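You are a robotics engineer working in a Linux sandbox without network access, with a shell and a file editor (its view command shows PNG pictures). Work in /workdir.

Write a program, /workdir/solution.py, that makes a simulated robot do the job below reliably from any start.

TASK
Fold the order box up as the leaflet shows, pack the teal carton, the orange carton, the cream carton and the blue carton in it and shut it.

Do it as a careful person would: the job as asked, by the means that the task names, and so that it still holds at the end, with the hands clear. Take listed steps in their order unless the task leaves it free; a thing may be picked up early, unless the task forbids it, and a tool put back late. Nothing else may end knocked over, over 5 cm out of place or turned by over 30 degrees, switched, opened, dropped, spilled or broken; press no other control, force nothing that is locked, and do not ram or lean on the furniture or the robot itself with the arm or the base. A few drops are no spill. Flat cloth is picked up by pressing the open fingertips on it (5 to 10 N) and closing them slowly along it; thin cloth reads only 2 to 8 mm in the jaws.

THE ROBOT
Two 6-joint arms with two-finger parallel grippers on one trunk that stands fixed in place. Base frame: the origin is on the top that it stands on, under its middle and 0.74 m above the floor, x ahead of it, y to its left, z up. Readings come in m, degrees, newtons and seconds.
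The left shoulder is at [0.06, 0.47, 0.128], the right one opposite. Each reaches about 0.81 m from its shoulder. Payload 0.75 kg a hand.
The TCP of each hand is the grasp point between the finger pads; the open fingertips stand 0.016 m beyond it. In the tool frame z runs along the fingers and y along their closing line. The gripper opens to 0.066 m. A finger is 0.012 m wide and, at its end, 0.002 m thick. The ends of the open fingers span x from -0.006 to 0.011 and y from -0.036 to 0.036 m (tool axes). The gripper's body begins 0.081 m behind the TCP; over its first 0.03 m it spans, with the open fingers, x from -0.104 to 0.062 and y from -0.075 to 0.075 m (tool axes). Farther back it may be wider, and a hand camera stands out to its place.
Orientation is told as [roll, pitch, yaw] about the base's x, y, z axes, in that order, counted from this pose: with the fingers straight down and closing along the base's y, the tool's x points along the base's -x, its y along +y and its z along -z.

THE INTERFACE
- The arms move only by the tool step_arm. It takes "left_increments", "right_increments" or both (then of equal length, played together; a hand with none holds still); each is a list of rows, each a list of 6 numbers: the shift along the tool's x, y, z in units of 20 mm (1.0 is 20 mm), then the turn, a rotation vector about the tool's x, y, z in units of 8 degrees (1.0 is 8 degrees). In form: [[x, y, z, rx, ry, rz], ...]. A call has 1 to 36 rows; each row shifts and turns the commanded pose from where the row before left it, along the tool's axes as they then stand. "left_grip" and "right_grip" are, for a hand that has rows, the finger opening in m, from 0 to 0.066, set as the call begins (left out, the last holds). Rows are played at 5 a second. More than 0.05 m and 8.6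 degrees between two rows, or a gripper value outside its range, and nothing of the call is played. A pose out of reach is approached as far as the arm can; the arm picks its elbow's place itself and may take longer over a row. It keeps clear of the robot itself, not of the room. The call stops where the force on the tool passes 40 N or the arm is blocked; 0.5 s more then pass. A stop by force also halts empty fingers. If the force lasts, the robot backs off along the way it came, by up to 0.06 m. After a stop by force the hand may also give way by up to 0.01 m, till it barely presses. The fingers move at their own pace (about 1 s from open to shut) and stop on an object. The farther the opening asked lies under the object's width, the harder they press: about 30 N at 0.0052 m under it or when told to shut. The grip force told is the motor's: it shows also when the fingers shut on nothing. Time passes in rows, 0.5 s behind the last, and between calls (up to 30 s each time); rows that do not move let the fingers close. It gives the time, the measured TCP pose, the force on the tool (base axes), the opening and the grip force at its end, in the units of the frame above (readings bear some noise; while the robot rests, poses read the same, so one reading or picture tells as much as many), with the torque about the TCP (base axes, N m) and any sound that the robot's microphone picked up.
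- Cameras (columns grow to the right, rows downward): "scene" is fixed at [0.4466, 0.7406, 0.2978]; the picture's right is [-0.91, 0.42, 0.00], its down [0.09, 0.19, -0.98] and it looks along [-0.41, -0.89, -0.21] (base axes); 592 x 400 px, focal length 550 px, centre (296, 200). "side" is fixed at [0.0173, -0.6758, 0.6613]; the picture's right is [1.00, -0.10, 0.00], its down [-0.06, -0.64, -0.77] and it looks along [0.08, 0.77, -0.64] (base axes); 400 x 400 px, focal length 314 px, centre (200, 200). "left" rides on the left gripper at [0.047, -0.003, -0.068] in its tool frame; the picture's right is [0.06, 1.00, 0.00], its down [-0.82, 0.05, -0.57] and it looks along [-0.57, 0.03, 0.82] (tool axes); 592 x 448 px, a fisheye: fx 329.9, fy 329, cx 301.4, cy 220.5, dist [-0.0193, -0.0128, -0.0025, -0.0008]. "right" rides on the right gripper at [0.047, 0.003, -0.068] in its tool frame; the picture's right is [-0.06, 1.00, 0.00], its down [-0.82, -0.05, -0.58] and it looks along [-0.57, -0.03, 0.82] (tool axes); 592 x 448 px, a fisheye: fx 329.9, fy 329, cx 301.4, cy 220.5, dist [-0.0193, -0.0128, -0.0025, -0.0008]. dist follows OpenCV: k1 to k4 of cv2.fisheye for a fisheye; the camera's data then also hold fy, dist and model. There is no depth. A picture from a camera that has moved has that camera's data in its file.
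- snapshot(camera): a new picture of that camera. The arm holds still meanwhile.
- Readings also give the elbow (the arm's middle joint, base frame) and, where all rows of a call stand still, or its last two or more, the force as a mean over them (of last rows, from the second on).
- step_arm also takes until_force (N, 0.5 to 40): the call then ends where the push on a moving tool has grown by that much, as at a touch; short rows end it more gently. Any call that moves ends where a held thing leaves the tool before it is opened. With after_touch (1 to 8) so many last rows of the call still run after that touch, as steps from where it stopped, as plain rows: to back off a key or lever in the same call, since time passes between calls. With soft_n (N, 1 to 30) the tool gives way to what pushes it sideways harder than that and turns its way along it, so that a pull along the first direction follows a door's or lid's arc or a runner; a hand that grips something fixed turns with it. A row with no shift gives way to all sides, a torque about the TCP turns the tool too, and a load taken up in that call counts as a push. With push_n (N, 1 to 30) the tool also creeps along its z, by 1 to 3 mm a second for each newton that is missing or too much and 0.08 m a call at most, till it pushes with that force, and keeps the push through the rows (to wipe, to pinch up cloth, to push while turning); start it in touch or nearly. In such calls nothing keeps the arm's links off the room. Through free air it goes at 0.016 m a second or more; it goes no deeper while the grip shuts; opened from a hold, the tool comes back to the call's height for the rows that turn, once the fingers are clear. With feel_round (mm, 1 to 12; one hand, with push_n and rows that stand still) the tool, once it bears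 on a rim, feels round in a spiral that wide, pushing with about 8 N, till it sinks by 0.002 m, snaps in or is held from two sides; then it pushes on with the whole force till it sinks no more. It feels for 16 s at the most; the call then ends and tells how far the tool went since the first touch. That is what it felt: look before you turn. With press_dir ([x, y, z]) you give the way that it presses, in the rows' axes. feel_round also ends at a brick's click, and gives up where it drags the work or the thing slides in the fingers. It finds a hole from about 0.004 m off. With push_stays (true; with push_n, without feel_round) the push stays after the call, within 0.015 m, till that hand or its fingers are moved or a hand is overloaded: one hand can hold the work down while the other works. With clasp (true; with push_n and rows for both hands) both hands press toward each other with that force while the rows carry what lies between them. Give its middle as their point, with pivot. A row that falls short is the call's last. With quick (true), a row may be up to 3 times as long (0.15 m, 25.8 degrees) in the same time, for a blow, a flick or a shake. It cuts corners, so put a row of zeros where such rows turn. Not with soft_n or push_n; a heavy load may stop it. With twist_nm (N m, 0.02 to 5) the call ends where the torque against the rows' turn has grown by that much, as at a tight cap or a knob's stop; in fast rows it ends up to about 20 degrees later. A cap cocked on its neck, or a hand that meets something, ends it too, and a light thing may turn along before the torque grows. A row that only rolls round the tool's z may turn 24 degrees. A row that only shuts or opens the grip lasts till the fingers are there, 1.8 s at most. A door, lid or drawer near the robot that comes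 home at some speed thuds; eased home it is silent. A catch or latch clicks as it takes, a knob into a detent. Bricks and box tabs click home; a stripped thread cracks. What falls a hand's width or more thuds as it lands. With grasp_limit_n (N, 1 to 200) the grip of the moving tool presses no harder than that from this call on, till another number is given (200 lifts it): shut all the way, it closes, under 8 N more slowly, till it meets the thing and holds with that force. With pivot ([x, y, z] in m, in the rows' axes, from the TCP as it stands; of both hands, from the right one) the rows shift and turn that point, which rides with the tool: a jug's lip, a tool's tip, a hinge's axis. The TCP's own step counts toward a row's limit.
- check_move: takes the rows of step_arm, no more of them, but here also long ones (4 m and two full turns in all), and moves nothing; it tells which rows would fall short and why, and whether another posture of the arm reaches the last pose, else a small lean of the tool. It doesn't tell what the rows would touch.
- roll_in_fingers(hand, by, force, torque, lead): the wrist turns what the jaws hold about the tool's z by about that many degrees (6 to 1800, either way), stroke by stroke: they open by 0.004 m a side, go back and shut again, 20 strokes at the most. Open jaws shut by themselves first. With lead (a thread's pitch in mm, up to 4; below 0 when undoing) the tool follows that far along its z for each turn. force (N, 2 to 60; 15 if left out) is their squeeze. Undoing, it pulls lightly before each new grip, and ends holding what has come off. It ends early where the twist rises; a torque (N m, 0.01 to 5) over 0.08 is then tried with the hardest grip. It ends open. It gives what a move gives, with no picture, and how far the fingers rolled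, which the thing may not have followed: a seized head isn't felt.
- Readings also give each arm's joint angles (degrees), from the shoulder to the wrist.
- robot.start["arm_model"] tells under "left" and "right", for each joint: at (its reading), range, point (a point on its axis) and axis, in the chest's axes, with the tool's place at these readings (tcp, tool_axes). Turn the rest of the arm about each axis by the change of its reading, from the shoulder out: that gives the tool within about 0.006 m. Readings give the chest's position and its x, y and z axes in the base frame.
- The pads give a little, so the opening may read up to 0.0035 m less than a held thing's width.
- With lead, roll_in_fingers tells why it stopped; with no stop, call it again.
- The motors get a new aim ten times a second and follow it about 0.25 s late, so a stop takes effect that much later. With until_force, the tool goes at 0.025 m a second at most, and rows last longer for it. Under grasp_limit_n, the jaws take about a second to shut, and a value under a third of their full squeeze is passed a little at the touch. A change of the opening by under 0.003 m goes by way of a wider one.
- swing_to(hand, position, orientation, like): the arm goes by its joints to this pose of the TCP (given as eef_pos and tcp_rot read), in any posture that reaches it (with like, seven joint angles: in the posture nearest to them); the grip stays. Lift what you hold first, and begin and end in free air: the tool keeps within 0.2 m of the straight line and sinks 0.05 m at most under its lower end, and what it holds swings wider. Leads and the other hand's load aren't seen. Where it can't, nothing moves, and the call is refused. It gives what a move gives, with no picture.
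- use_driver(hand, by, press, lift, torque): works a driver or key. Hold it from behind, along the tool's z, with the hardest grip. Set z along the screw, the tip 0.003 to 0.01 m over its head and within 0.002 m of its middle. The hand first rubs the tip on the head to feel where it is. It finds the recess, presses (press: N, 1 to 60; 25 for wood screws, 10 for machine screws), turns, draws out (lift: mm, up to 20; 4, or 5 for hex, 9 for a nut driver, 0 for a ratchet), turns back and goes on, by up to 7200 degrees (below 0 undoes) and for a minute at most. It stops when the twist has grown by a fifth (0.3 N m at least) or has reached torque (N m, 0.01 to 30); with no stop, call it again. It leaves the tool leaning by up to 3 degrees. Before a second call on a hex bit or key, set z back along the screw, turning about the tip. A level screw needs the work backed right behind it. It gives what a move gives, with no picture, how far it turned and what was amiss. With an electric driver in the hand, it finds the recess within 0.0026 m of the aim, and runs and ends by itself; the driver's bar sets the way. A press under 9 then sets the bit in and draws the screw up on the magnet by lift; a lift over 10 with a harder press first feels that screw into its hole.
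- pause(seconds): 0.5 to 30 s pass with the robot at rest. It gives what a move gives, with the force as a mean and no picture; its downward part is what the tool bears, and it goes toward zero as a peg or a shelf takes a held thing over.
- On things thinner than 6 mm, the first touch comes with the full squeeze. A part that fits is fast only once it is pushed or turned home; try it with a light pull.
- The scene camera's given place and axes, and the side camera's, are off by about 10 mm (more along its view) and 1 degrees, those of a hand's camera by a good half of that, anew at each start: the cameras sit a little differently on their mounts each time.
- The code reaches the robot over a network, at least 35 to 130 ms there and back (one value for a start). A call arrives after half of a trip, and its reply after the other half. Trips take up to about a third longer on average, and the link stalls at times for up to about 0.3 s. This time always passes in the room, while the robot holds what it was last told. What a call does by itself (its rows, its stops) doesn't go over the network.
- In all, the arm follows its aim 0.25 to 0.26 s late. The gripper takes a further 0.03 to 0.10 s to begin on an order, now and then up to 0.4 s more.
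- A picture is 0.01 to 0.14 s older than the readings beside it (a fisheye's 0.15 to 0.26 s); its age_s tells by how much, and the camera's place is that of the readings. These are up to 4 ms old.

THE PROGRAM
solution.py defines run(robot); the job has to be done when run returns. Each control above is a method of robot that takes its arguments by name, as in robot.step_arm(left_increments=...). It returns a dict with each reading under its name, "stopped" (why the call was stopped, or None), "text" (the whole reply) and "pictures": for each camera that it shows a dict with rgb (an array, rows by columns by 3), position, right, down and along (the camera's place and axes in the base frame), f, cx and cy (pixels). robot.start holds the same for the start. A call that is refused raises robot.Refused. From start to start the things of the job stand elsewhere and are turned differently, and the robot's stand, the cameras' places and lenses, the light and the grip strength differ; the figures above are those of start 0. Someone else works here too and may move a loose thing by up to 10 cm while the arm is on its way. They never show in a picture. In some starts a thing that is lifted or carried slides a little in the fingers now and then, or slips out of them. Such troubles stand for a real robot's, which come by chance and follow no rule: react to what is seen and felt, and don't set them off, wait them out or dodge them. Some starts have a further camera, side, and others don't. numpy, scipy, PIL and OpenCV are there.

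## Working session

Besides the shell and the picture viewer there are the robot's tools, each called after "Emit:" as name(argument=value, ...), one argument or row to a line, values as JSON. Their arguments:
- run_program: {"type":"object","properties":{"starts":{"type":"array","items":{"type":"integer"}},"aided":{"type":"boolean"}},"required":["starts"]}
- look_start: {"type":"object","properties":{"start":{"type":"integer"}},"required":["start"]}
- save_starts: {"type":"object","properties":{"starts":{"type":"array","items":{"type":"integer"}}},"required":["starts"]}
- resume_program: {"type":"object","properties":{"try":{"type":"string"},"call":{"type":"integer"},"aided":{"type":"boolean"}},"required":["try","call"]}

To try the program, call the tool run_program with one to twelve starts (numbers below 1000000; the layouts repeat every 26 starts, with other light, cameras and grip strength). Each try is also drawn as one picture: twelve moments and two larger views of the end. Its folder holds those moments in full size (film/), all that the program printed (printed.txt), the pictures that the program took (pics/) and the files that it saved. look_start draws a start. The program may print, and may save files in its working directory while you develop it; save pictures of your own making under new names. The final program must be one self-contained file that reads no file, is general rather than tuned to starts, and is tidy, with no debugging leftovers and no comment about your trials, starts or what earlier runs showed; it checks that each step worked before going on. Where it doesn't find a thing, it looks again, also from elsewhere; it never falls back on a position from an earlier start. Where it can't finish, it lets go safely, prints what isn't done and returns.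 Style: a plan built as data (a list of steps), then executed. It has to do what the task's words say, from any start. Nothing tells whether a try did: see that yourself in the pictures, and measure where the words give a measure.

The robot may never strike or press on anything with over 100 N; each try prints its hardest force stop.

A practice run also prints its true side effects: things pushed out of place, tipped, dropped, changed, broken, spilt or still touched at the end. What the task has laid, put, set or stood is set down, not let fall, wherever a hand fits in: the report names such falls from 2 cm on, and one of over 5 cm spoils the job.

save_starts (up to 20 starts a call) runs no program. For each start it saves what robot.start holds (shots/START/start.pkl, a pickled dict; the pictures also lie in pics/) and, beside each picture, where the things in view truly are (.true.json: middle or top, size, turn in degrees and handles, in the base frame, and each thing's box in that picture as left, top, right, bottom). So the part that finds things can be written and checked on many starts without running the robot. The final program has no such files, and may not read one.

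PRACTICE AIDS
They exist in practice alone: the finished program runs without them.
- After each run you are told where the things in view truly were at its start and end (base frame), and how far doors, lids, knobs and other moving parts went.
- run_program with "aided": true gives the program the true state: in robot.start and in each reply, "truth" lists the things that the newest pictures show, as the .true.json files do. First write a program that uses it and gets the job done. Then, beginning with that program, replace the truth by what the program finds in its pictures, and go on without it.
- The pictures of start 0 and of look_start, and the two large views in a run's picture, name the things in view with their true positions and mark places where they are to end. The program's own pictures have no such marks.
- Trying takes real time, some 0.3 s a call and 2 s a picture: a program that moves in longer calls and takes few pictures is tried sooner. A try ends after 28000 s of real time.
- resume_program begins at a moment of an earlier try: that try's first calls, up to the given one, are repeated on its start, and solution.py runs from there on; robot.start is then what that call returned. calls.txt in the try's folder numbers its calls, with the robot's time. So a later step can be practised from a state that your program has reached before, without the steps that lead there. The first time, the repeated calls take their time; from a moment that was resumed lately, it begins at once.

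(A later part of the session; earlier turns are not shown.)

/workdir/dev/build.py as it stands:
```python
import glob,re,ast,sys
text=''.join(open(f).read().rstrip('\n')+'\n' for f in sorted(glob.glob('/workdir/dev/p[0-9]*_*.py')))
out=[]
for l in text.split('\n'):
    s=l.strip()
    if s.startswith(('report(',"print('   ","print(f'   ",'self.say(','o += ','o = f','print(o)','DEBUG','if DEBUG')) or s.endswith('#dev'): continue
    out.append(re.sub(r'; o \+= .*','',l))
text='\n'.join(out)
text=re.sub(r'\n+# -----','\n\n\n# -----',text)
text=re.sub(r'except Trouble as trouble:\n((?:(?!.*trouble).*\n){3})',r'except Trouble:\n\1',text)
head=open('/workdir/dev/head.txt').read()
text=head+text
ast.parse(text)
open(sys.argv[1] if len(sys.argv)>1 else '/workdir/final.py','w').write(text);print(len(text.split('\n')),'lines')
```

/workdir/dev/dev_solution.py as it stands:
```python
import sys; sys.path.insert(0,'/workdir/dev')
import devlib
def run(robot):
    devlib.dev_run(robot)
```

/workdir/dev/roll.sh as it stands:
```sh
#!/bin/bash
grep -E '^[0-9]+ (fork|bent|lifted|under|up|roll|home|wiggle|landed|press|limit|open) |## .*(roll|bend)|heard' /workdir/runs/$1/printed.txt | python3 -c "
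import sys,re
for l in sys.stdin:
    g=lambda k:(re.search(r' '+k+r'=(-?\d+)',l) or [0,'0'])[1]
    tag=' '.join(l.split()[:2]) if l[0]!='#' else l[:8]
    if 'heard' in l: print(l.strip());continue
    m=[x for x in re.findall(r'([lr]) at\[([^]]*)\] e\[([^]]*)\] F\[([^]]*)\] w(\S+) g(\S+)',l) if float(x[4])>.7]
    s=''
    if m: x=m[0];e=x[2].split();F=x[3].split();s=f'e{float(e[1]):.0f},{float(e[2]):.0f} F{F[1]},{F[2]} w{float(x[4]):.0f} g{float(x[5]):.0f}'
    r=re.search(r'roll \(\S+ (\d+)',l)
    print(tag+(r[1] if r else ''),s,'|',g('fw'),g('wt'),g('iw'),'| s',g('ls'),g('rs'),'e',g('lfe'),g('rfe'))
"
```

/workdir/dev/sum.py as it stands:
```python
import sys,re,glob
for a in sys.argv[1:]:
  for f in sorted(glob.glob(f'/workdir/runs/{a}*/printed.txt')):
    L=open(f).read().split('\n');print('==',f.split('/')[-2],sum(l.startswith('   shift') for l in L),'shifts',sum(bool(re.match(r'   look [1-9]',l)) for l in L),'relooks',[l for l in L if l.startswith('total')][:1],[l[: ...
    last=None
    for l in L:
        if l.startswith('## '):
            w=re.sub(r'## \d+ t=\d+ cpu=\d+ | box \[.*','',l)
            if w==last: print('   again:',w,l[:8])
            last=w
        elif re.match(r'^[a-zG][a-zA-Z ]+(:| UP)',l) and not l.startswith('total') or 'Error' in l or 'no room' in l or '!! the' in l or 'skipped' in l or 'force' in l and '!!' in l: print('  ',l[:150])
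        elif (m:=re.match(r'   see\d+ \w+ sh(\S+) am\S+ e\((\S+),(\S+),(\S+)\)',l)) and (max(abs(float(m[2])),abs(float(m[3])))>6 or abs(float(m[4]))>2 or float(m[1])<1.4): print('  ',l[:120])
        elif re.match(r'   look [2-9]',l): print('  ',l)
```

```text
truly, parts that move: order box right lid wing turns from 90 (shut) to 0 (open) degrees: 0 at the start, 0 to 162.9 on the way, 92.2 at the end; order box right back ear turns from 90 (shut) to 0 (open) degrees: 0 at the start, -43.8 to 148.8 on the way, 89.5 at the end; order box left back ear turns from 90 (shut) to 0 (open) degrees: 0 at the start, -43.6 to 155.3 on the way, 89.4 at the end; order box lid flap turns from 90 (shut) to 0 (open) degrees: 0 at the start, 0 to 107.2 on the way, 86.2 at the end; order box right side turns from 90 (shut) to 0 (open) degrees: 0 at the start, 0 to 150.5 on the way, 88.9 at the end; order box left side turns from 90 (shut) to 0 (open) degrees: 0 at the start, 0 to 150.4 on the way, 89.4 at the end; order box lid turns from 90 (shut) to 0 (open) degrees: 0 at the start, -0.9 to 93.5 on the way, 93.5 at the end; order box left lid wing turns from 90 (shut) to 0 (open) degrees: 0 at the start, 0 to 171.5 on the way, 99.9 at the end
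                                                                                                                                                                                                                                                                                                                                                                                                                                                                                                                                                                                                                                                                                                                                                                                                                                                                                                                                                                                                                                                                                                                                                                                                                                                                                                                                                                                                                                                                                                                                                                                                                                                                                                                                                                                                                                                                                                                                                                                                                                                                                                                                                                                                                                                                                                                                                                                                                                                                                                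                                                                                                  .

start 34: the program ran to its end; ended at 985 s after 603 calls; force stops 0; side effects: none; picture: runs/059_start34/film.png
truly, at the start (base frame, m): order box middle [0.153, -0.128, 0.002], turned 76.0 degrees; teal carton middle [0.175, 0.152, 0.014], turned 93.0 degrees; order box inside top [0.151, -0.127, 0.003], turned 76.0 degrees; orange carton middle [0.175, 0.232, 0.013], turned 87.0 degrees; cream carton middle [0.082, 0.152, 0.013], turned 87.0 degrees; blue carton middle [0.082, 0.232, 0.014], turned 93.0 degrees; order box right front ear middle [0.276, -0.034, 0.002], turned to -0.0 degrees (shut 90.0, open 0.0); order box right side middle [0.182, -0.01, 0.002], turned to 0.0 degrees (shut 90.0, open 0.0); order box front wall middle [0.246, -0.15, 0.002], turned to -0.0 degrees (shut 90.0, open 0.0); order box wall top middle [0.273, -0.157, 0.002], turned to -0.0 degrees (shut 90.0, open 0.0); order box inner wall middle [0.299, -0.163, 0.002], turned to -0.0 degrees (shut 90.0, open 0.0); order box right back ear middle [0.089, 0.012, 0.002], turned to 0.0 degrees (shut 90.0, open 0.0); picking tray middle [0.127, 0.192, 0.006], turned 90.0 degrees; order box back wall middle [0.06, -0.105, 0.002], turned to -0.0 degrees (shut 90.0, open 0.0); order box left front ear middle [0.219, -0.268, 0.002], turned to -0.0 degrees (shut 90.0, open 0.0); order box right lid wing middle [-0.005, 0.024, 0.002], turned to 0.0 degrees (shut 90.0, open 0.0)
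truly, at the end (base frame, m): order box middle [0.212, -0.04, 0.002], turned -151.0 degrees; teal carton middle [0.231, -0.001, 0.013], turned 119.0 degrees; order box inside top [0.213, -0.041, 0.003], turned -151.0 degrees; orange carton middle [0.169, -0.037, 0.012], turned -60.0 degrees; cream carton middle [0.199, -0.094, 0.012], turned 119.0 degrees; blue carton middle [0.264, -0.054, 0.013], turned 119.0 degrees; picking tray middle [0.127, 0.192, 0.006], turned 90.0 degrees; order box right back ear middle [0.185, -0.134, 0.026], turned to 89.5 degrees (shut 90.0, open 0.0); order box back wall middle [0.247, -0.103, 0.026], turned to 89.3 degrees (shut 90.0, open 0.0); order box right lid wing middle [0.134, -0.087, 0.03], turned to 92.0 degrees (shut 90.0, open 0.0); order box left back ear middle [0.306, -0.066, 0.026], turned to 89.5 degrees (shut 90.0, open 0.0); order box right side middle [0.128, -0.087, 0.026], turned to 89.3 degrees (shut 90.0, open 0.0); order box lid middle [0.215, -0.045, 0.048], turned to 91.7 degrees (shut 90.0, open 0.0); order box left front ear middle [0.238, 0.053, 0.026], turned to 89.6 degrees (shut 90.0, open 0.0); order box wall top middle [0.179, 0.02, 0.05], turned to 76.9 degrees (shut 90.0, open 0.0); order box front wall middle [0.177, 0.023, 0.026], turned to 89.6 degrees (shut 90.0, open 0.0)
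truly, parts that move: order box right front ear turns from 90 (shut) to 0 (open) degrees: -0 at the start, -55.4 to 156 on the way, 89.6 at the end; order box right side turns from 90 (shut) to 0 (open) degrees: 0 at the start, 0 to 153.7 on the way, 89.3 at the end; order box front wall turns from 90 (shut) to 0 (open) degrees: -0 at the start, -0.1 to 90.6 on the way, 89.6 at the end; order box wall top turns from 90 (shut) to 0 (open) degrees: -0 at the start, -0 to 84.7 on the way, 76.9 at the end; order box inner wall turns from 90 (shut) to 0 (open) degrees: -0 at the start, -0 to 131.8 on the way, 102 at the end; order box right back ear turns from 90 (shut) to 0 (open) degrees: 0 at the start, -55.4 to 156.2 on the way, 89.5 at the end; order box back wall turns from 90 (shut) to 0 (open) degrees: -0 at the start, -1 to 90.5 on the way, 89.3 at the end; order box left front ear turns from 90 (shut) to 0 (open) degrees: -0 at the start, -48.3 to 156.8 on the way, 89.6 at the end
                                                                                                                                                                                                                                                                                                                                                                                                                                                                                                                                                                                                                                                                                                                                                                                                                                                                                                                                                                                                                                                                                                                                                                                                                                                                                                                                                                                                                                                     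                                                                                                                                                                                                                                                                                                                                                                                                                                                                                                                                                                                                                                                                                                                                                                                                                                                                                                                                                                                                                                                                                                                                             .

start 35: the program ran to its end; ended at 801 s after 472 calls; force stops 0; side effects: none; picture: runs/059_start35/film.png
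truly, at the start (base frame, m): order box middle [0.136, 0.029, 0.002], turned -89.0 degrees; teal carton middle [0.064, -0.19, 0.014], turned -104.0 degrees; order box inside top [0.137, 0.029, 0.003], turned -89.0 degrees; orange carton middle [0.041, -0.267, 0.013], turned -110.0 degrees; cream carton middle [0.154, -0.217, 0.013], turned -110.0 degrees; blue carton middle [0.131, -0.293, 0.014], turned -104.0 degrees; order box lid middle [0.322, 0.033, 0.002], turned to 0.0 degrees (shut 90.0, open 0.0); order box back wall middle [0.231, 0.031, 0.002], turned to -0.0 degrees (shut 90.0, open 0.0); order box right lid wing middle [0.327, -0.077, 0.002], turned to 0.0 degrees (shut 90.0, open 0.0); order box right back ear middle [0.233, -0.089, 0.002], turned to 0.0 degrees (shut 90.0, open 0.0); order box lid flap middle [0.408, 0.035, 0.002], turned to 0.0 degrees (shut 90.0, open 0.0); order box left lid wing middle [0.323, 0.143, 0.002], turned to 0.0 degrees (shut 90.0, open 0.0); order box right side middle [0.138, -0.091, 0.002], turned to 0.0 degrees (shut 90.0, open 0.0); order box left back ear middle [0.228, 0.152, 0.002], turned to 0.0 degrees (shut 90.0, open 0.0); order box left side middle [0.133, 0.15, 0.002], turned to 0.0 degrees (shut 90.0, open 0.0); order box leaflet middle [0.564, 0.041, 0.133], turned -87.0 degrees
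truly, at the end (base frame, m): order box middle [0.322, -0.045, 0.002], turned 21.0 degrees; teal carton middle [0.297, -0.082, 0.013], turned -69.0 degrees; order box inside top [0.321, -0.044, 0.003], turned 21.0 degrees; orange carton middle [0.364, -0.053, 0.012], turned -68.0 degrees; cream carton middle [0.341, 0.007, 0.012], turned 112.0 degrees; blue carton middle [0.275, -0.023, 0.013], turned 112.0 degrees; picking tray middle [0.099, -0.242, 0.006], turned -107.0 degrees; order box left front ear middle [0.284, -0.133, 0.025], turned to 89.6 degrees (shut 90.0, open 0.0); order box wall top middle [0.347, -0.109, 0.05], turned to 77.1 degrees (shut 90.0, open 0.0); order box front wall middle [0.348, -0.112, 0.026], turned to 89.6 degrees (shut 90.0, open 0.0); order box inner wall middle [0.346, -0.106, 0.027], turned to 102.0 degrees (shut 90.0, open 0.0); order box lid flap middle [0.344, -0.101, 0.026], turned to 85.2 degrees (shut 90.0, open 0.0); order box left side middle [0.232, -0.08, 0.026], turned to 90.3 degrees (shut 90.0, open 0.0); order box left lid wing middle [0.234, -0.075, 0.029], turned to 88.9 degrees (shut 90.0, open 0.0); order box right front ear middle [0.41, -0.084, 0.026], turned to 89.6 degrees (shut 90.0, open 0.0); order box lid middle [0.319, -0.039, 0.047], turned to 94.4 degrees (shut 90.0, open 0.0)
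truly, parts that move: order box lid turns from 90 (shut) to 0 (open) degrees: 0 at the start, -0.6 to 94.4 on the way, 94.4 at the end; order box back wall turns from 90 (shut) to 0 (open) degrees: -0 at the start, -1 to 90.5 on the way, 87.5 at the end; order box right lid wing turns from 90 (shut) to 0 (open) degrees: 0 at the start, 0 to 155.4 on the way, 90.7 at the end; order box right back ear turns from 90 (shut) to 0 (open) degrees: 0 at the start, -31.1 to 154.9 on the way, 89.4 at the end; order box lid flap turns from 90 (shut) to 0 (open) degrees: 0 at the start, 0 to 108.1 on the way, 85.2 at the end; order box left lid wing turns from 90 (shut) to 0 (open) degrees: 0 at the start, 0 to 152 on the way, 88.9 at the end; order box right side turns from 90 (shut) to 0 (open) degrees: 0 at the start, 0 to 147.5 on the way, 89 at the end; order box left back ear turns from 90 (shut) to 0 (open) degrees: 0 at the start, -65.2 to 155.6 on the way, 89.4 at the end
                                                                                                                                                                                                                                                                                                                                                                                                                                                                                                                                                                                                                                                                                                                                                                                                                                                                                                                                                                                                                                                                                                                                                                                                                                                                                                                                                                                                                                                                      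                                                                                                                                                                                                                                                                                                                                                                                                                                                                                                                                                                                                                                                                                                                                                                                                                                                                                                                                                                                                                                                                                                                            .

start 36: the program ran to its end; ended at 906 s after 551 calls; force stops 0; side effects: none; picture: runs/059_start36/film.png
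truly, at the start (base frame, m): order box middle [0.177, 0.067, 0.002], turned -64.0 degrees; teal carton middle [0.062, -0.23, 0.014], turned -88.0 degrees; order box inside top [0.179, 0.068, 0.003], turned -64.0 degrees; orange carton middle [0.06, -0.309, 0.013], turned -94.0 degrees; cream carton middle [0.155, -0.232, 0.013], turned -94.0 degrees; blue carton middle [0.153, -0.312, 0.014], turned -88.0 degrees; order box left lid wing middle [0.297, 0.25, 0.002], turned to 0.0 degrees (shut 90.0, open 0.0); order box lid flap middle [0.421, 0.189, 0.002], turned to 0.0 degrees (shut 90.0, open 0.0); picking tray middle [0.109, -0.271, 0.006], turned -91.0 degrees; order box left back ear middle [0.209, 0.217, 0.002], turned to 0.0 degrees (shut 90.0, open 0.0); order box lid middle [0.344, 0.15, 0.002], turned to 0.0 degrees (shut 90.0, open 0.0)
truly, at the end (base frame, m): order box middle [0.18, -0.064, 0.002], turned -40.0 degrees; teal carton middle [0.137, -0.058, 0.013], turned -130.0 degrees; order box inside top [0.181, -0.063, 0.003], turned -40.0 degrees; orange carton middle [0.195, -0.105, 0.012], turned -129.0 degrees; cream carton middle [0.235, -0.057, 0.012], turned -129.0 degrees; blue carton middle [0.175, -0.012, 0.013], turned 51.0 degrees; picking tray middle [0.109, -0.271, 0.006], turned -91.0 degrees; order box right front ear middle [0.188, -0.16, 0.026], turned to 89.6 degrees (shut 90.0, open 0.0); order box right side middle [0.255, -0.126, 0.026], turned to 89.3 degrees (shut 90.0, open 0.0); order box right lid wing middle [0.253, -0.119, 0.031], turned to 92.4 degrees (shut 90.0, open 0.0); order box wall top middle [0.136, -0.117, 0.05], turned to 79.3 degrees (shut 90.0, open 0.0); order box front wall middle [0.134, -0.12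, 0.026], turned to 89.5 degrees (shut 90.0, open 0.0); order box inner wall middle [0.139, -0.114, 0.027], turned to 99.7 degrees (shut 90.0, open 0.0); order box lid flap middle [0.142, -0.111, 0.029], turned to 86.7 degrees (shut 90.0, open 0.0); order box lid middle [0.185, -0.059, 0.049], turned to 93.0 degrees (shut 90.0, open 0.0); order box right back ear middle [0.278, -0.056, 0.026], turned to 89.4 degrees (shut 90.0, open 0.0)
truly, parts that move: order box left lid wing turns from 90 (shut) to 0 (open) degrees: 0 at the start, 0 to 158.8 on the way, 93.6 at the end; order box lid flap turns from 90 (shut) to 0 (open) degrees: 0 at the start, 0 to 111.4 on the way, 86.7 at the end; order box left back ear turns from 90 (shut) to 0 (open) degrees: 0 at the start, -59.3 to 156.2 on the way, 89.4 at the end; order box lid turns from 90 (shut) to 0 (open) degrees: 0 at the start, -1.3 to 93 on the way, 93 at the end; order box left side turns from 90 (shut) to 0 (open) degrees: 0 at the start, 0 to 154.8 on the way, 89.5 at the end; order box back wall turns from 90 (shut) to 0 (open) degrees: -0 at the start, -1.3 to 90.5 on the way, 87.6 at the end; order box right front ear turns from 90 (shut) to 0 (open) degrees: -0 at the start, -30.9 to 155.8 on the way, 89.6 at the end; order box right side turns from 90 (shut) to 0 (open) degrees: 0 at the start, 0 to 147.4 on the way, 89.3 at the end
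                                                                                                                                                                                                                                                                                                                                                                                                                                                                                                                                                                                                                                                                                                                                                                                                                                                                                                                                                                                                                                                                                                                                                                                                                                                                                                                                                                                                                                                                                                                                                                                                                                                                                                                                                                                                                                                                                                                                                                                                                                                                                                                                                                                                                                                                                                                                                                                                                                                                                                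                                                                                                  .

start 37: the program ran to its end; ended at 744 s after 442 calls; force stops 0; side effects: none; picture: runs/059_start37/film.png
truly, at the start (base frame, m): order box middle [0.152, 0.035, 0.002], turned -78.0 degrees; teal carton middle [0.077, -0.201, 0.014], turned -98.0 degrees; order box inside top [0.154, 0.035, 0.003], turned -78.0 degrees; orange carton middle [0.062, -0.28, 0.013], turned -104.0 degrees; cream carton middle [0.168, -0.219, 0.013], turned -104.0 degrees; blue carton middle [0.153, -0.297, 0.014], turned -98.0 degrees; order box right back ear middle [0.27, -0.064, 0.002], turned to 0.0 degrees (shut 90.0, open 0.0); order box right lid wing middle [0.36, -0.035, 0.002], turned to 0.0 degrees (shut 90.0, open 0.0); order box back wall middle [0.246, 0.054, 0.002], turned to -0.0 degrees (shut 90.0, open 0.0); order box lid middle [0.335, 0.072, 0.002], turned to 0.0 degrees (shut 90.0, open 0.0); order box right side middle [0.177, -0.083, 0.002], turned to 0.0 degrees (shut 90.0, open 0.0); order box lid flap middle [0.419, 0.09, 0.002], turned to 0.0 degrees (shut 90.0, open 0.0); order box left lid wing middle [0.315, 0.181, 0.002], turned to 0.0 degrees (shut 90.0, open 0.0); order box left back ear middle [0.221, 0.172, 0.002], turned to 0.0 degrees (shut 90.0, open 0.0); order box right front ear middle [0.081, -0.103, 0.002], turned to -0.0 degrees (shut 90.0, open 0.0); order box left side middle [0.128, 0.153, 0.002], turned to 0.0 degrees (shut 90.0, open 0.0)
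truly, at the end (base frame, m): order box middle [0.267, -0.015, 0.002], turned 21.0 degrees; teal carton middle [0.073, -0.202, 0.014], turned -97.0 degrees; order box inside top [0.266, -0.014, 0.003], turned 21.0 degrees; orange carton middle [0.059, -0.281, 0.013], turned -103.0 degrees; cream carton middle [0.165, -0.219, 0.013], turned -103.0 degrees; blue carton middle [0.15, -0.298, 0.014], turned -97.0 degrees; order box lid flap middle [0.171, 0.24, 0.002], turned to 0.1 degrees (shut 90.0, open 0.0); order box right lid wing middle [0.304, 0.201, 0.002], turned to 0.2 degrees (shut 90.0, open 0.0); picking tray middle [0.113, -0.251, 0.006], turned -100.0 degrees; order box lid middle [0.202, 0.159, 0.002], turned to -0.0 degrees (shut 90.0, open 0.0); order box wall top middle [0.302, -0.109, 0.043], turned to 40.4 degrees (shut 90.0, open 0.0); order box inner wall middle [0.294, -0.087, 0.05], turned to 79.2 degrees (shut 90.0, open 0.0); order box left front ear middle [0.229, -0.103, 0.025], turned to 89.5 degrees (shut 90.0, open 0.0); order box front wall middle [0.297, -0.096, 0.021], turned to 52.4 degrees (shut 90.0, open 0.0); order box right back ear middle [0.308, 0.075, 0.026], turned to 86.1 degrees (shut 90.0, open 0.0); order box back wall middle [0.233, 0.075, 0.002], turned to -0.0 degrees (shut 90.0, open 0.0)
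truly, parts that move: order box right back ear turns from 90 (shut) to 0 (open) degrees: 0 at the start, -46.1 to 157.8 on the way, 86.1 at the end; order box right lid wing turns from 90 (shut) to 0 (open) degrees: 0 at the start, 0 to 0.2 on the way, 0.2 at the end; order box back wall turns from 90 (shut) to 0 (open) degrees: -0 at the start, -2.5 to 0.3 on the way, -0 at the end; order box lid turns from 90 (shut) to 0 (open) degrees: 0 at the start, -0.2 to 1.9 on the way, -0 at the end; order box right side turns from 90 (shut) to 0 (open) degrees: 0 at the start, 0 to 151.1 on the way, 89.3 at the end; order box lid flap turns from 90 (shut) to 0 (open) degrees: 0 at the start, 0 to 0.1 on the way, 0.1 at the end; order box left lid wing turns from 90 (shut) to 0 (open) degrees: 0 at the start, 0 to 0.4 on the way, 0.4 at the end; order box left back ear turns from 90 (shut) to 0 (open) degrees: 0 at the start, -59.7 to 153.5 on the way, 84.8 at the end
                                                                                                                                                                                                                                                                                                                                                                                                                                                                                                                                                                                                                                                                                                                                                                                                                                                                                                                                                                                                                                                                                                                                                                                                                                                                                                                                                                                                                                                                               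                                                                                                                                                                                                                                                                                                                                                                                                                                                                                                                                                                                                                                                                                                                                                                                                                                                                                                                                                                                                                                                                                                                   .

start 38: the program ran to its end; ended at 1329 s after 857 calls; force stops 2, the hardest at 50 N; side effects: none; picture: runs/059_start38/film.png
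truly, at the start (base frame, m): order box middle [0.148, -0.087, 0.002], turned 84.0 degrees; teal carton middle [0.181, 0.152, 0.014], turned 77.0 degrees; order box inside top [0.146, -0.087, 0.003], turned 84.0 degrees; orange carton middle [0.204, 0.229, 0.013], turned 71.0 degrees; cream carton middle [0.092, 0.178, 0.013], turned 71.0 degrees; blue carton middle [0.114, 0.255, 0.014], turned 77.0 degrees; order box left front ear middle [0.232, -0.217, 0.002], turned to -0.0 degrees (shut 90.0, open 0.0); picking tray middle [0.146, 0.204, 0.006], turned 74.0 degrees; order box left side middle [0.135, -0.207, 0.002], turned to 0.0 degrees (shut 90.0, open 0.0); order box inner wall middle [0.297, -0.102, 0.002], turned to -0.0 degrees (shut 90.0, open 0.0); order box wall top middle [0.27, -0.1, 0.002], turned to -0.0 degrees (shut 90.0, open 0.0); order box front wall middle [0.243, -0.097, 0.002], turned to -0.0 degrees (shut 90.0, open 0.0)
truly, at the end (base frame, m): order box middle [0.221, -0.082, 0.002], turned -157.0 degrees; teal carton middle [0.246, -0.046, 0.013], turned 113.0 degrees; order box inside top [0.222, -0.084, 0.003], turned -157.0 degrees; orange carton middle [0.179, -0.076, 0.012], turned 113.0 degrees; cream carton middle [0.202, -0.134, 0.012], turned 113.0 degrees; blue carton middle [0.271, -0.102, 0.013], turned 113.0 degrees; order box right back ear middle [0.184, -0.173, 0.026], turned to 89.4 degrees (shut 90.0, open 0.0); picking tray middle [0.147, 0.204, 0.006], turned 74.0 degrees; order box back wall middle [0.25, -0.149, 0.026], turned to 87.4 degrees (shut 90.0, open 0.0); order box left back ear middle [0.312, -0.118, 0.026], turned to 89.4 degrees (shut 90.0, open 0.0); order box lid middle [0.224, -0.089, 0.048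], turned to 93.5 degrees (shut 90.0, open 0.0); order box right lid wing middle [0.139, -0.122, 0.03], turned to 93.4 degrees (shut 90.0, open 0.0); order box right side middle [0.132, -0.12, 0.026], turned to 89.8 degrees (shut 90.0, open 0.0); order box left lid wing middle [0.307, -0.05, 0.03], turned to 90.6 degrees (shut 90.0, open 0.0); order box left side middle [0.31, -0.044, 0.026], turned to 89.5 degrees (shut 90.0, open 0.0); order box wall top middle [0.194, -0.019, 0.05], turned to 84.5 degrees (shut 90.0, open 0.0)
truly, parts that move: order box left front ear turns from 90 (shut) to 0 (open) degrees: -0 at the start, -57 to 154.3 on the way, 89.6 at the end; order box left side turns from 90 (shut) to 0 (open) degrees: 0 at the start, 0 to 154.1 on the way, 89.5 at the end; order box inner wall turns from 90 (shut) to 0 (open) degrees: -0 at the start, -0 to 109.7 on the way, 94.6 at the end; order box wall top turns from 90 (shut) to 0 (open) degrees: -0 at the start, -0 to 97.6 on the way, 84.5 at the end; order box front wall turns from 90 (shut) to 0 (open) degrees: -0 at the start, -0.1 to 90.5 on the way, 89.4 at the end; order box left back ear turns from 90 (shut) to 0 (open) degrees: 0 at the start, -56.9 to 155.9 on the way, 89.4 at the end; order box right side turns from 90 (shut) to 0 (open) degrees: 0 at the start, 0 to 155.7 on the way, 89.8 at the end; order box back wall turns from 90 (shut) to 0 (open) degrees: -0 at the start, -1.5 to 90.5 on the way, 87.4 at the end
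                                                                                                                                                                                                                                                                                                                                                                                                                                                                                                                                                                                                                                                                                                                                                                                                                                                                                                                                                                                                                                                                                                                                                                                                                                                                                                                                                                                                                                                                                                                                                                                                                                                                                                                                                                                                                                                                                                                                                                                                                                                                                                                                                                                                                                                                                                                                                                                                                                                                                                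                                                                                                  .

start 44: the program ran to its end; ended at 879 s after 528 calls; force stops 0; side effects: none; picture: runs/059_start44/film.png
truly, at the start (base frame, m): order box middle [0.106, 0.151, 0.002], turned -87.0 degrees; teal carton middle [0.083, -0.141, 0.014], turned -97.0 degrees; order box inside top [0.108, 0.151, 0.003], turned -87.0 degrees; orange carton middle [0.07, -0.219, 0.013], turned -103.0 degrees; cream carton middle [0.175, -0.156, 0.013], turned -103.0 degrees; blue carton middle [0.161, -0.235, 0.014], turned -97.0 degrees; order box right lid wing middle [0.301, 0.052, 0.002], turned to 0.0 degrees (shut 90.0, open 0.0); order box right back ear middle [0.208, 0.036, 0.002], turned to 0.0 degrees (shut 90.0, open 0.0); order box lid flap middle [0.378, 0.166, 0.002], turned to 0.0 degrees (shut 90.0, open 0.0); order box lid middle [0.292, 0.161, 0.002], turned to -0.0 degrees (shut 90.0, open 0.0); order box back wall middle [0.202, 0.156, 0.002], turned to -0.0 degrees (shut 90.0, open 0.0); order box leaflet middle [0.606, 0.111, 0.133], turned -107.0 degrees; order box right side middle [0.113, 0.03, 0.002], turned to 0.0 degrees (shut 90.0, open 0.0); order box left lid wing middle [0.289, 0.271, 0.002], turned to 0.0 degrees (shut 90.0, open 0.0); picking tray middle [0.124, -0.188, 0.006], turned -100.0 degrees; order box left back ear middle [0.194, 0.277, 0.002], turned to 0.0 degrees (shut 90.0, open 0.0)
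truly, at the end (base frame, m): order box middle [0.345, -0.084, 0.002], turned 11.0 degrees; teal carton middle [0.313, -0.114, 0.013], turned -79.0 degrees; order box inside top [0.345, -0.082, 0.003], turned 11.0 degrees; orange carton middle [0.385, -0.1, 0.012], turned -79.0 degrees; cream carton middle [0.373, -0.038, 0.012], turned 101.0 degrees; blue carton middle [0.301, -0.054, 0.013], turned 101.0 degrees; order box left front ear middle [0.291, -0.163, 0.026], turned to 89.6 degrees (shut 90.0, open 0.0); order box wall top middle [0.358, -0.151, 0.05], turned to 78.7 degrees (shut 90.0, open 0.0); order box front wall middle [0.358, -0.154, 0.026], turned to 89.5 degrees (shut 90.0, open 0.0); order box inner wall middle [0.357, -0.147, 0.027], turned to 100.2 degrees (shut 90.0, open 0.0); order box lid flap middle [0.356, -0.143, 0.028], turned to 86.1 degrees (shut 90.0, open 0.0); picking tray middle [0.124, -0.192, 0.006], turned -101.0 degrees; order box left side middle [0.25, -0.101, 0.026], turned to 89.4 degrees (shut 90.0, open 0.0); order box left lid wing middle [0.256, -0.096, 0.03], turned to 96.6 degrees (shut 90.0, open 0.0); order box lid middle [0.344, -0.077, 0.048], turned to 93.5 degrees (shut 90.0, open 0.0); order box right side middle [0.44, -0.066, 0.026], turned to 89.4 degrees (shut 90.0, open 0.0)
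truly, parts that move: order box right lid wing turns from 90 (shut) to 0 (open) degrees: 0 at the start, 0 to 148.6 on the way, 87.7 at the end; order box right back ear turns from 90 (shut) to 0 (open) degrees: 0 at the start, -46.6 to 157.9 on the way, 89.5 at the end; order box lid flap turns from 90 (shut) to 0 (open) degrees: 0 at the start, 0 to 107.2 on the way, 86.1 at the end; order box lid turns from 90 (shut) to 0 (open) degrees: -0 at the start, -0.6 to 93.5 on the way, 93.5 at the end; order box back wall turns from 90 (shut) to 0 (open) degrees: -0 at the start, -0.9 to 90.5 on the way, 87.4 at the end; order box right side turns from 90 (shut) to 0 (open) degrees: 0 at the start, 0 to 151.3 on the way, 89.4 at the end; order box left lid wing turns from 90 (shut) to 0 (open) degrees: 0 at the start, 0 to 165.7 on the way, 96.6 at the end; order box left back ear turns from 90 (shut) to 0 (open) degrees: 0 at the start, -58.5 to 155.5 on the way, 89.4 at the end
                                                                                                                                                                                                                                                                                                                                                                                                                                                                                                                                                                                                                                                                                                                                                                                                                                                                                                                                                                                                                                                                                                                                                                                                                                                                                                                                                                                                                                                               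                                                                                                                                                                                                                                                                                                                                                                                                                                                                                                                                                                                                                                                                                                                                                                                                                                                                                                                                                                                                                                                                                                                                   .
```

```bash
cd /workdir
python3 dev/sum.py 059 | cut -c1-140
```

```text
== 059_start26 24 shifts 14 relooks ['total 160 '] ['## 1019 t=1587 cpu=232 END box']
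   again: roll the inner wall into its slots ## 346 t
   raise the lid: the holding hand has come down on something else
   raise the lid: the holding hand has come down on something else
   again: raise the lid ## 562 t
   again: raise the lid ## 589 t
   pack the cream carton: the fingers have missed the cream carton
   again: pack the cream carton ## 656 t
   shut the lid: the flap does not go in
   shut the lid: the flap does not go in
   again: shut the lid ## 750 t
   shut the lid: the flap does not go in
   again: shut the lid ## 803 t
   shut the lid: the flap does not go in
   again: shut the lid ## 856 t
   shut the lid: the flap does not go in
   again: shut the lid ## 1009 
   GAVE UP it does not work
== 059_start27 7 shifts 1 relooks ['total 132 flsu:12 '] ['## 503 t=866 cpu=143 END box [']
== 059_start29 7 shifts 3 relooks ['total 76 flsu:9 frsu:9 '] ['## 548 t=938 cpu=210 END box [']
      !! the robot refuses: it found no way there; nothing moved
   again: fold the left wing up ## 381 t
   again: fold the left wing up ## 413 t
   pack the orange carton: there is no room for the hands
   pack the orange carton: there is no room for the hands
   again: pack the orange carton ## 483 t
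   pack the orange carton: there is no room for the hands
   again: pack the orange carton ## 501 t
   pack the orange carton: there is no room for the hands
   again: pack the orange carton ## 519 t
   pack the orange carton: there is no room for the hands
   again: pack the orange carton ## 537 t
   GAVE UP it does not work
== 059_start30 6 shifts 3 relooks ['total 151 '] ['## 517 t=875 cpu=148 END box [']
      see43 glance sh2.48 am30 e(7.2,6.0,0.1)
      see267 glance sh1.24 am36 e(0.2,0.3,0.2)
== 059_start31 7 shifts 4 relooks ['total 562 '] ['## 592 t=971 cpu=154 END box [']
   pack the orange carton: the left arm did not arrive: stopped (left hand): the held thing left the tool; the commanded pose is now the mea
     !! 476 ['stopped in row 5 (left hand): the force on the tool passed its limit at 46 N (the readings are from after the stop); the comma
   pack the orange carton: a move was cut short: stopped in row 5 (left hand): the force on the tool passed its limit at 46 N (the readings 
   again: pack the orange carton ## 484 t
   again: pack the orange carton ## 509 t
   pack the cream carton: the fingers have missed the cream carton
   again: pack the cream carton ## 543 t
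== 059_start32 3 shifts 7 relooks ['total 70 flsu:17 '] ['## 570 t=1005 cpu=321 END box ']
   again: fold the left wing up ## 349 t
   shut the lid: the flap does not go in
      look 2 [ 39.67   1.31 170.51] True False
      look 3 [ 97.22   1.46 245.09] True False
   again: shut the lid ## 557 t
      !! the robot refuses: it found no way there; nothing moved
== 059_start34 7 shifts 6 relooks ['total 163 '] ['## 603 t=985 cpu=149 END box [']
   turn the right front ear in: a move was cut short: out of reach
   turn the right front ear in: a move was cut short: out of reach
   again: turn the right front ear in ## 174 t
   again: turn the right front ear in ## 201 t
== 059_start35 3 shifts 1 relooks ['total 82 flsu:20 '] ['## 472 t=800 cpu=190 END box [']
== 059_start36 3 shifts 3 relooks ['total 218 '] ['## 551 t=906 cpu=213 END box [']
   roll the inner wall into its slots: the fingers have caught the inner wall's edge
   again: roll the inner wall into its slots ## 281 t
   again: fold the right wing up ## 422 t
   pack the blue carton: the fingers have missed the blue carton
   again: pack the blue carton ## 517 t
== 059_start37 5 shifts 5 relooks ['total 66 flsu:20 frsu:12 '] ['## 442 t=744 cpu=223 END box [']
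   roll the inner wall into its slots: the fingers have caught the inner wall's edge
   roll the inner wall into its slots: the fingers have caught the inner wall's edge
   again: roll the inner wall into its slots ## 271 t
   again: roll the inner wall into its slots ## 328 t
      see348 glance sh1.90 am29 e(6.0,7.2,0.5) top:53/40 inner:69/79
   roll the inner wall into its slots: the inner wall has not come along
   again: roll the inner wall into its slots ## 374 t
   again: roll the inner wall into its slots ## 432 t
   GAVE UP it does not work
== 059_start38 26 shifts 8 relooks ['total 131 flsu:9 '] ['## 855 t=1329 cpu=179 END box ']
     !! 51 ['stopped in row 12 (right hand): the force on the tool passed its limit at 50 N (the readings are from after the stop); the comm
   fold the left side up: a move was cut short: stopped in row 12 (right hand): the force on the tool passed its limit at 50 N (the readings
   again: fold the left side up ## 85 t=
      !! the robot refuses: it found no way there; nothing moved
     !! 290 ['stopped in row 3 (right hand): the force on the tool passed its limit at 44 N (the readings are from after the stop); the comm
   roll the inner wall into its slots: a move was cut short: stopped in row 3 (right hand): the force on the tool passed its limit at 44 N (
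   roll the inner wall into its slots: the inner wall does not come up to the ears
   again: roll the inner wall into its slots ## 351 t
   again: roll the inner wall into its slots ## 403 t
   fold the left wing up: the left arm did not arrive: stopped (left hand): the arm was blocked (hand on the other arm); the commanded pose 
   again: fold the left wing up ## 512 t
      !! the robot refuses: it found no way there; nothing moved
== 059_start44 5 shifts 2 relooks ['total 128 '] ['## 528 t=879 cpu=185 END box [']
      no room at [176.84 108.43   0.  ] -73.3458703854512
   again: fold the left wing up ## 396 t
```

```bash
cd /workdir; cat > dev/cut.sh <<'EOF'
#!/bin/bash
# cut.sh RUN from to [dropkeys]
awk -v a="$2" -v b="$3" '$0~a{f=1} f{print} f&&$0~b&&n++>0{exit} f{n++}' /workdir/runs/$1/printed.txt | grep -v "^STATE" | sed -E "s/box \[[^]]*\] //; s/ (${4:-rs|ls|lbe|rbe|rfe|lfe})=[-0-9?]+//g; s/ t0//; s/  +/ /g; s/ t=[0-9]+ cpu=[0-9]+//" | cut -c1-${W:-170}
EOF
chmod +x dev/cut.sh; dev/roll.sh 059_start26 | grep -v "roll56\|roll42\|roll28\|under\|up " | tr '\n' ';'| sed -E 's/ \| s [0-9]+ [0-9]+ e [0-9]+ [0-9]+//g'; echo; grep "^## \|^   shift" runs/059_start26/printed.txt | sed -E "s/box \[[^]]*\] //; s/ (rs|ls|lbe|rbe|rfe|lfe|llw|rlw|lf)=[-0-9?]+//g; s/ t0//; s/  +/ /g; s/ t=[0-9]+ cpu=[0-9]+//" | sed -n '11,60p' | cut -c1-100
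```

```text
225 fork e5,-1 F7,2 w2 g21 | 8 16 23;227 bent e-3,-5 F-5,5 w2 g20 | 0 21 89;229 lifted e4,-3 F-2,-12 w2 g20 | 69 8 35;## 242 t  | 32 8 47;269 roll17 e3,4 F-7,2 w37 g1 | 90 20 92;270 roll9 e2,5 F-4,3 w30 g2 | 86 19 113;274 roll3 e4,6 F-2,2 w22 g2 | 90 20 131;275 roll0 e5,9 F3,17 w15 g8 | 90 36 129;276 home e2,8 F2,14 w10 g15 | 91 50 124;284 landed e-1,6 F-1,-4 w8 g16 | 90 59 120;285 press e-1,5 F-2,7 w8 g15 | 90 60 119;286 limit e-1,5 F-3,7 w8 g16 | 90 61 118;287 limit e-1,5 F-2,5 w8 g15 | 90 62 118;288 press e-1,5 F-2,5 w8 g16 | 90 63 116;289 open e-1,8 F0,-6 w55 g0 | 90 69 108;## 300 t  | 52 38 75;317 roll17 e-1,0 F-6,-1 w38 g1 | 86 40 80;318 roll9 e-1,-1 F-5,0 w30 g2 | 85 45 95;319 roll3 e1,-0 F-3,2 w22 g2 | 88 50 107;322 roll0 e2,-3 F-3,1 w14 g2 | 90 55 118;323 home e-0,-4 F-4,0 w8 g22 | 91 59 121;331 landed e-2,5 F-1,-5 w8 g14 | 90 60 119;332 press e-1,2 F-3,2 w8 g14 | 90 64 116;333 limit e-1,1 F-1,2 w9 g11 | 90 68 112;!! 334 ['heard: click, click'];334 limit e1,-0 F-2,0 w9 g6 | 90 80 100;335 open e-1,5 F0,-5 w55 g0 | 90 83 97;## 346 t  | 89 82 97;
## 242 bend the front wall up 41.0 iw=47 wt=8 fw=32
 shift [ 217. -177.] 41 -> [ 220. -120.] 80 4
## 300 roll the inner wall into its slots 80.0 iw=75 wt=38 fw=52
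## 346 roll the inner wall into its slots 79.0 iw=97 wt=82 fw=89
 shift [ 216. -116.] 79 -> [ 80. -180.] -50 15
## 386 crease the back wall -49.0 iw=101 wt=78 fw=90 bw=11?
## 409 fold the flap up -49.0 iw=101? wt=78? fw=90? bw=10
## 431 fold the left wing up -50.0 iw=101? wt=78? fw=90? bw=10
## 455 fold the right wing up -50.0 iw=101? wt=78 fw=90? bw=10
 shift [ 74. -179.] -50 -> [220. -40.] -150 10
 shift [223. -40.] -150 -> [220. -40.] -150 1
 shift [223. -42.] -149 -> [220. -40.] -150 1
 shift [223. -41.] -150 -> [220. -40.] -150 1
 shift [221. -39.] -150 -> [220. -40.] -150 1
 shift [222. -41.] -150 -> [220. -40.] -150 1
## 543 raise the lid -150.0 iw=75 wt=45 fw=52 bw=11
## 562 raise the lid -152.0 iw=75 wt=46 fw=50 bw=10 l=-1
 shift [216. -28.] -152 -> [220. -60.] -160 2
## 589 raise the lid -161.0 iw=75 wt=46 fw=49 bw=42 l=8
## 604 pack the teal carton -161.0 iw=75 wt=46 fw=49 bw=42 l=8
## 619 pack the orange carton -161.0 iw=75 wt=46 fw=49 bw=42 l=8
## 633 pack the cream carton -161.0 iw=75 wt=46 fw=49 bw=42? l=8
## 656 pack the cream carton -161.0 iw=75 wt=46 fw=49 bw=42 l=8
## 673 pack the blue carton -161.0 iw=75 wt=46 fw=49 bw=42 l=8
## 710 shut the lid -158.0 iw=75 wt=47 fw=46 bw=50 l=44
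## 750 shut the lid -156.0 iw=75 wt=46 fw=46 bw=50 l=44
 shift [230. -63.] -156 -> [220. -60.] -160 1
## 803 shut the lid -158.0 iw=75 wt=45 fw=44 bw=50 l=44
 shift [228. -66.] -157 -> [220. -60.] -160 1
## 856 shut the lid -158.0 iw=75 wt=47 fw=42 bw=50 l=46
 shift [232. -68.] -158 -> [220. -60.] -160 1
 shift [226. -64.] -160 -> [220. -60.] -160 1
 shift [225. -64.] -161 -> [220. -60.] -160 1
 shift [225. -63.] -161 -> [220. -60.] -160 1
 shift [225. -63.] -161 -> [220. -60.] -160 1
 shift [224. -64.] -161 -> [220. -60.] -160 1
 shift [228. -62.] -161 -> [220. -60.] -160 1
 shift [226. -62.] -161 -> [220. -60.] -160 1
 shift [228. -62.] -161 -> [220. -60.] -160 1
 shift [228. -61.] -161 -> [220. -60.] -160 1
## 1009 shut the lid -159.0 iw=75 wt=47 fw=44 bw=51 l=47
## 1019 END -159.0 iw=75? wt=47? fw=44? bw=51 l=47
```

```bash
cd /workdir; W=150 dev/cut.sh 059_start26 "^## 455" "^## 543" "rs|ls|lbe|rbe|rfe|lfe|llw|rlw|lf" | head -40; sed -n 140,256p dev/p5_room.py; grep -n "^def moving_task" -A32 dev/p6_ways.py
```

```text
## 455 fold the right wing up -50.0 iw=101? wt=78 fw=90? bw=10
 shift [ 74. -179.] -50 -> [220. -40.] -150 10
 use room 16 r c0 [ 0 -68 25] z[ 0. 0. -1.] x[ 1. -0. 0.] q5 50
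 see459 glance sh2.18 am36 e(0.8,-0.5,-0.4) right front ear:83/90
 look 0 [35.91 2.25 33.71] True True
 see466 look sh2.25 am34 e(0.9,-0.4,-0.4) right front ear:83/90
 shift [223. -40.] -150 -> [220. -40.] -150 1
 use room 20 l c0 [ 0 -68 25] z[ 0. 0. -1.] x[-1. 0. -0.] q5 66
 see470 glance sh1.59 am14 e(1.7,1.0,0.2) right front ear:83/90
 look 0 [21.86 1.87 26.31] True True
 see477 look sh1.87 am26 e(1.2,0.2,0.0) right front ear:83/90
 shift [223. -42.] -149 -> [220. -40.] -150 1
 use room 20 l c0 [ 0 -68 25] z[ 0. 0. -1.] x[-1. 0. -0.] q5 66
 see480 glance sh2.04 am30 e(1.4,0.5,-0.2)
 look 0 [22.28 1.92 25.61] True True
 see487 look sh1.92 am26 e(0.7,1.0,-0.6)
 shift [223. -41.] -150 -> [220. -40.] -150 1
 use room 20 l c0 [ 0 -68 25] z[ 0. 0. -1.] x[-1. 0. -0.] q5 66
 see490 glance sh2.06 am29 e(1.2,0.2,-0.6)
 look 0 [22.21 1.94 24.42] True True
 see497 look sh1.94 am24 e(0.2,1.3,-0.8)
 shift [221. -39.] -150 -> [220. -40.] -150 1
 use room 20 l c0 [ 0 -68 25] z[ 0. 0. -1.] x[-1. 0. -0.] q5 66
 see500 glance sh1.72 am26 e(0.7,1.0,-1.1)
 look 0 [21.76 1.92 24.46] True True
 see507 look sh1.92 am24 e(0.6,1.4,-0.6)
 shift [222. -41.] -150 -> [220. -40.] -150 1
 use room 20 l c0 [ 0 -68 25] z[ 0. 0. -1.] x[-1. 0. -0.] q5 66
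 see510 glance sh1.75 am25 e(0.8,1.1,-0.7)
 look 0 [-8.91 0.85 30.76] True True
 look 1 [121.68 2.02 145.76] True True
 see524 look sh2.02 am146 e(0.1,0.6,-0.7) inner:86/74 top:33/46
 use room 14 r c0 [ 0 216 27] z[ 0. -0.6 -0.8] x[ 1. 0. -0.] q5 63 || l c7 [ 40 -21 3] z[ 0. 0.3 -0.9] x[-1. 0. -0.] q5 41
 see527 glance sh2.16 am40 e(1.3,2.6,-0.8) inner:85/74 top:32/46
raise the lid: the holding hand has come down on something else
 look 0 [106.78 2.09 100.59] True False
 look 1 [231.72 2.06 224.51] True False
 see543 look sh2.06 am225 e(-0.1,0.6,-0.8) inner:85/75 top:36/45
## 543 raise the lid -150.0 iw=75 wt=45 fw=52 bw=11
        self.work, *self.helps = (Ways(angles, push, *ways) for ways in (work, *helps))
        self.hands, self.fetching, self.apart = hands, fetching, {}
        self.swept = np.unique(np.vstack([box_points({**angles, **state}) for state in work[1]]).round(4), axis=0).astype(np.float32)
        self.borne = np.array([(u, v, 0) for u, v in [*borne, *itertools.product((-0.08, 0.08), (-0.055, 0.055))]])

    def room_between(self, number, ways):
        """Room between one working reach and each helping one."""
        if (number, ways) not in self.apart:
            tree = cKDTree(self.work.points[number, ways.since:].reshape(-1, 3))
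            self.apart[number, ways] = 1.5 * (tree.query(ways.points[:, :3], distance_upper_bound=0.022)[0].min(axis=(1, 2)) - 0.008)
        return self.apart[number, ways]

    def options(self, arms, box, room, fussy, count):
        """Some of the best choices: (merit, room, working arm, its reach's number, other arm, its best numbers for each help)."""
        found = []
        for arm, other in (arms, arms[::-1]):
            works = self.work.rate(arm, box, room, arm.name in self.hands)
            numbers = [i for i in np.argsort(fussy * self.work.cost - works) if works[i] > TIGHT][:count]
            rates = [ways.rate(other, box, room, np.any([self.room_between(i, ways) > TIGHT for i in numbers], axis=0))
                     for ways in self.helps if numbers]
            for i in numbers:
                least, cost, ranks = works[i], self.work.cost[i], []
                for ways, rate in zip(self.helps, rates):
                    rooms = np.minimum(np.minimum(rate, self.room_between(i, ways)), works[i])
                    order = np.argsort(np.where(rooms > TIGHT, fussy * ways.cost - rooms, 1))[:count]
                    least, cost = min(least, rooms[order[0]]), cost + ways.cost[order[0]]
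                    ranks.append(order[rooms[order] > TIGHT])
                if least > TIGHT:
                    found.append((least - fussy * cost, least, arm, i, other, ranks))
        return sorted(found, key=lambda choice: -choice[0])

    def room_at(self, arms, box, room):
        """How much room the task has with the box at a place."""
        round_box = room.for_box(box, self.swept, self.borne)
        if self.fetching:  # the hand has to get at the tray, and from there to the box without climbing over the lid
            high, extent = box @ self.swept[self.swept[:, 2] > 0.06], np.array([0.105, 0.125, 1])
            round_box = min(round_box, gaps_to_block(high, room.tray, -extent, extent).min(),
                            0.01 + gaps_to_rod(high * [1, 1, 0], box.p, room.tray.p, 0).min() / 5)
        found = round_box > TIGHT and self.options(arms, box, room, 0.25, 4)
        return min(found[0][1], round_box) if found else 0.0

    def choose(self, arms, box, room):
        """The working reach and the helping ones."""
        for _, least, arm, i, other, ranks in self.options(arms, box, room, 1.0, 12):
            chosen = [self.work.take(i, arm, box)]
            for ways, numbers in zip(self.helps, ranks):
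                helps = (ways.take(j, other, box) for j in numbers if chosen[0])
                chosen.append(next((reach for reach in helps if reach and
                                    gap_between(np.vstack(chosen[0].points[ways.since:]), np.vstack(reach.points)) > 0.01), None))
            if all(chosen):
                chosen[0].room = least
                return chosen
        raise Trouble("there is no room for the hands")


# The box has to be moved about for the hands to get at it. Its stations lie on a grid of x, y and yaw; costs are in seconds.
STATIONS = np.arange(-0.06, 0.39, 0.02), np.arange(-0.28, 0.29, 0.02), np.arange(-180.0, 180, 10)
NEIGHBOURS = [(step, 0.5 * np.linalg.norm(step)) for step in itertools.product((-1, 0, 1), repeat=3) if any(step)]
MOVE_COST = 14.0


def station(cell):
    return on_table(*(axis[i] for axis, i in zip(STATIONS, cell)))


def cell_of(box):
    (xs, ys, yaws), (x, y, _) = STATIONS, box.p
    return np.abs(xs[1:-1] - x).argmin() + 1, np.abs(ys[1:-1] - y).argmin() + 1, np.abs(wrap(yaws - box.yaw)).argmin()


def over_stations(measure):
    shape = [len(axis) for axis in STATIONS]
    values = np.zeros(shape)
    values[1:-1, 1:-1] = np.reshape([measure(station((i + 1, j + 1, k))) for i, j, k in np.ndindex(*np.add(shape, [-2, -2, 0]))],
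                                    np.add(shape, [-2, -2, 0]))
    return values


def cramp_cost(room):
    return np.where(room > TIGHT, 70 * (1 - np.minimum(room / ROOMY, 1)) ** 2, np.inf)


class Chart:
    """Where to have the box for a task, so that it and all later ones cost the least."""

    def __init__(self, task, angles, arms, room, later):
        self.task, self.later = task, later.copy()
        self.points, self.borne = box_points(angles).astype(np.float32), task.borne[-4:]
        self.there = cramp_cost(over_stations(lambda box: task.room_at(arms, box, room))) + later
        self.toll = np.interp(over_stations(lambda box: room.for_box(box, self.points, self.borne)), [0, 0.005, 0.012, 0.024, 0.044], [400, 30, 4, 1.5, 0])
        self.toll[[0, -1]] = self.toll[:, [0, -1]] = np.inf
        self.effort = 1 if angles["left side"] > 50 else 3  # the flat blank is harder to move
        self.spread()

    def spread(self):
        """Works out the cost from each station on, with and without moving the box first."""
        self.moving, before = self.there, None
        while not np.array_equal(self.moving, before):
            before = self.moving
            via = np.min([np.roll(before, step, (0, 1, 2)) + self.effort * price for step, price in NEIGHBOURS], axis=0)
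            self.moving = np.minimum(self.there, via + self.toll)
        self.total = np.minimum(self.there, self.moving + self.effort * MOVE_COST)

    def avoid(self, box, around):
        """Makes a place at which the task has failed dear, and so many stations around it."""
        cells = np.ix_(*(np.arange(i - around, i + around + 1) % size for i, size in zip(cell_of(box), self.there.shape)))
        self.there[cells] += 300
        self.later[cells] += 300
        self.spread()

    def route(self, box):
        """The stations that lead from the box's place to the best one."""
        cells = [cell_of(box)]
        while self.moving[cells[-1]] < self.there[cells[-1]]:
            options = [(tuple(np.add(cells[-1], step) % self.there.shape), price) for step, price in NEIGHBOURS]
            cells.append(min(options, key=lambda option: self.moving[option[0]] + self.effort * option[1])[0])
        return [station(cell) for cell in cells[1:] or cells]
79:def moving_task(angles, motions):
80-    """One hand takes the box along by a wall; as long as it has none, both press on it."""
81-    if angles["left side"] > 50:
82-        return Task(angles, clamps(angles, [{}], EVERYTHING, motions))
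83-    return Task(angles, *(presses(places, [{}], EVERYTHING, motions, (15, 30))
84-                          for places in ([(0, -0.03), (0.05, -0.03), (-0.05, -0.03)], [(0, 0.22), (0.05, 0.2), (-0.05, 0.2)])))
85-
86-
87-def prising(frame, spin, x, z, push=(0, 0)):
88-    """Hand pose with the rear fingertip at x, z; the front one stays just clear of the card till the hand has tilted over."""
89-    return frame @ rear_finger(x, z, 8.5 - min(20, 52 * z / PRISE_WIDTH), spin, PRISE_WIDTH, push)
90-
91-
92-def edge_height(name, angles):
93-    """How high a panel's free edge stands over the table."""
94-    _, point, axis, outline = PANELS[name]
95-    farthest = outline[(outline @ np.cross(UP, axis)[:2]).argmax()]
96-    return (panel_poses(angles)[name] @ [*farthest, 0])[2]
97-
98-
99-def carrying(frame, length, top):
100-    """Ways for the rear finger to get under a panel and carry it over: their poses, cost and style."""
101-    for spin, lean, skew in itertools.product((90, -90), (40, 32), (0, 12, -12, 25, -25, 35, -35)):
102-        poses = [frame @ rear_finger(*on_arc(angle, radius, 0), lean, spin, SCOOP_WIDTH, skew=skew)
103-                 for angle, radius in ((0, length + 0.012), (top / 2, length - 0.01), (top, length - 0.01))]
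104-        yield poses, abs(skew) / 5000 + (40 - lean) / 4000, dict(frame=frame, length=length, spin=spin, lean=lean, skew=skew)
105-
106-
107-def side_task(angles, name, top, **_):
108-    """A finger prises a side up by its edge, gets under it and carries it over."""
109-    frame, ears = crease_frame(name), [child for child in PANELS if PANELS[child][0] == name]
110-    reaches = [Reach(with_hover([prising(frame, style["spin"], *place) for place in ((-WALL, 0), (0.006 - WALL, 0.022))] + poses),
111-                     SCOOP_WIDTH, cost, **style) for poses, cost, style in carrying(frame, WALL, top)]
```

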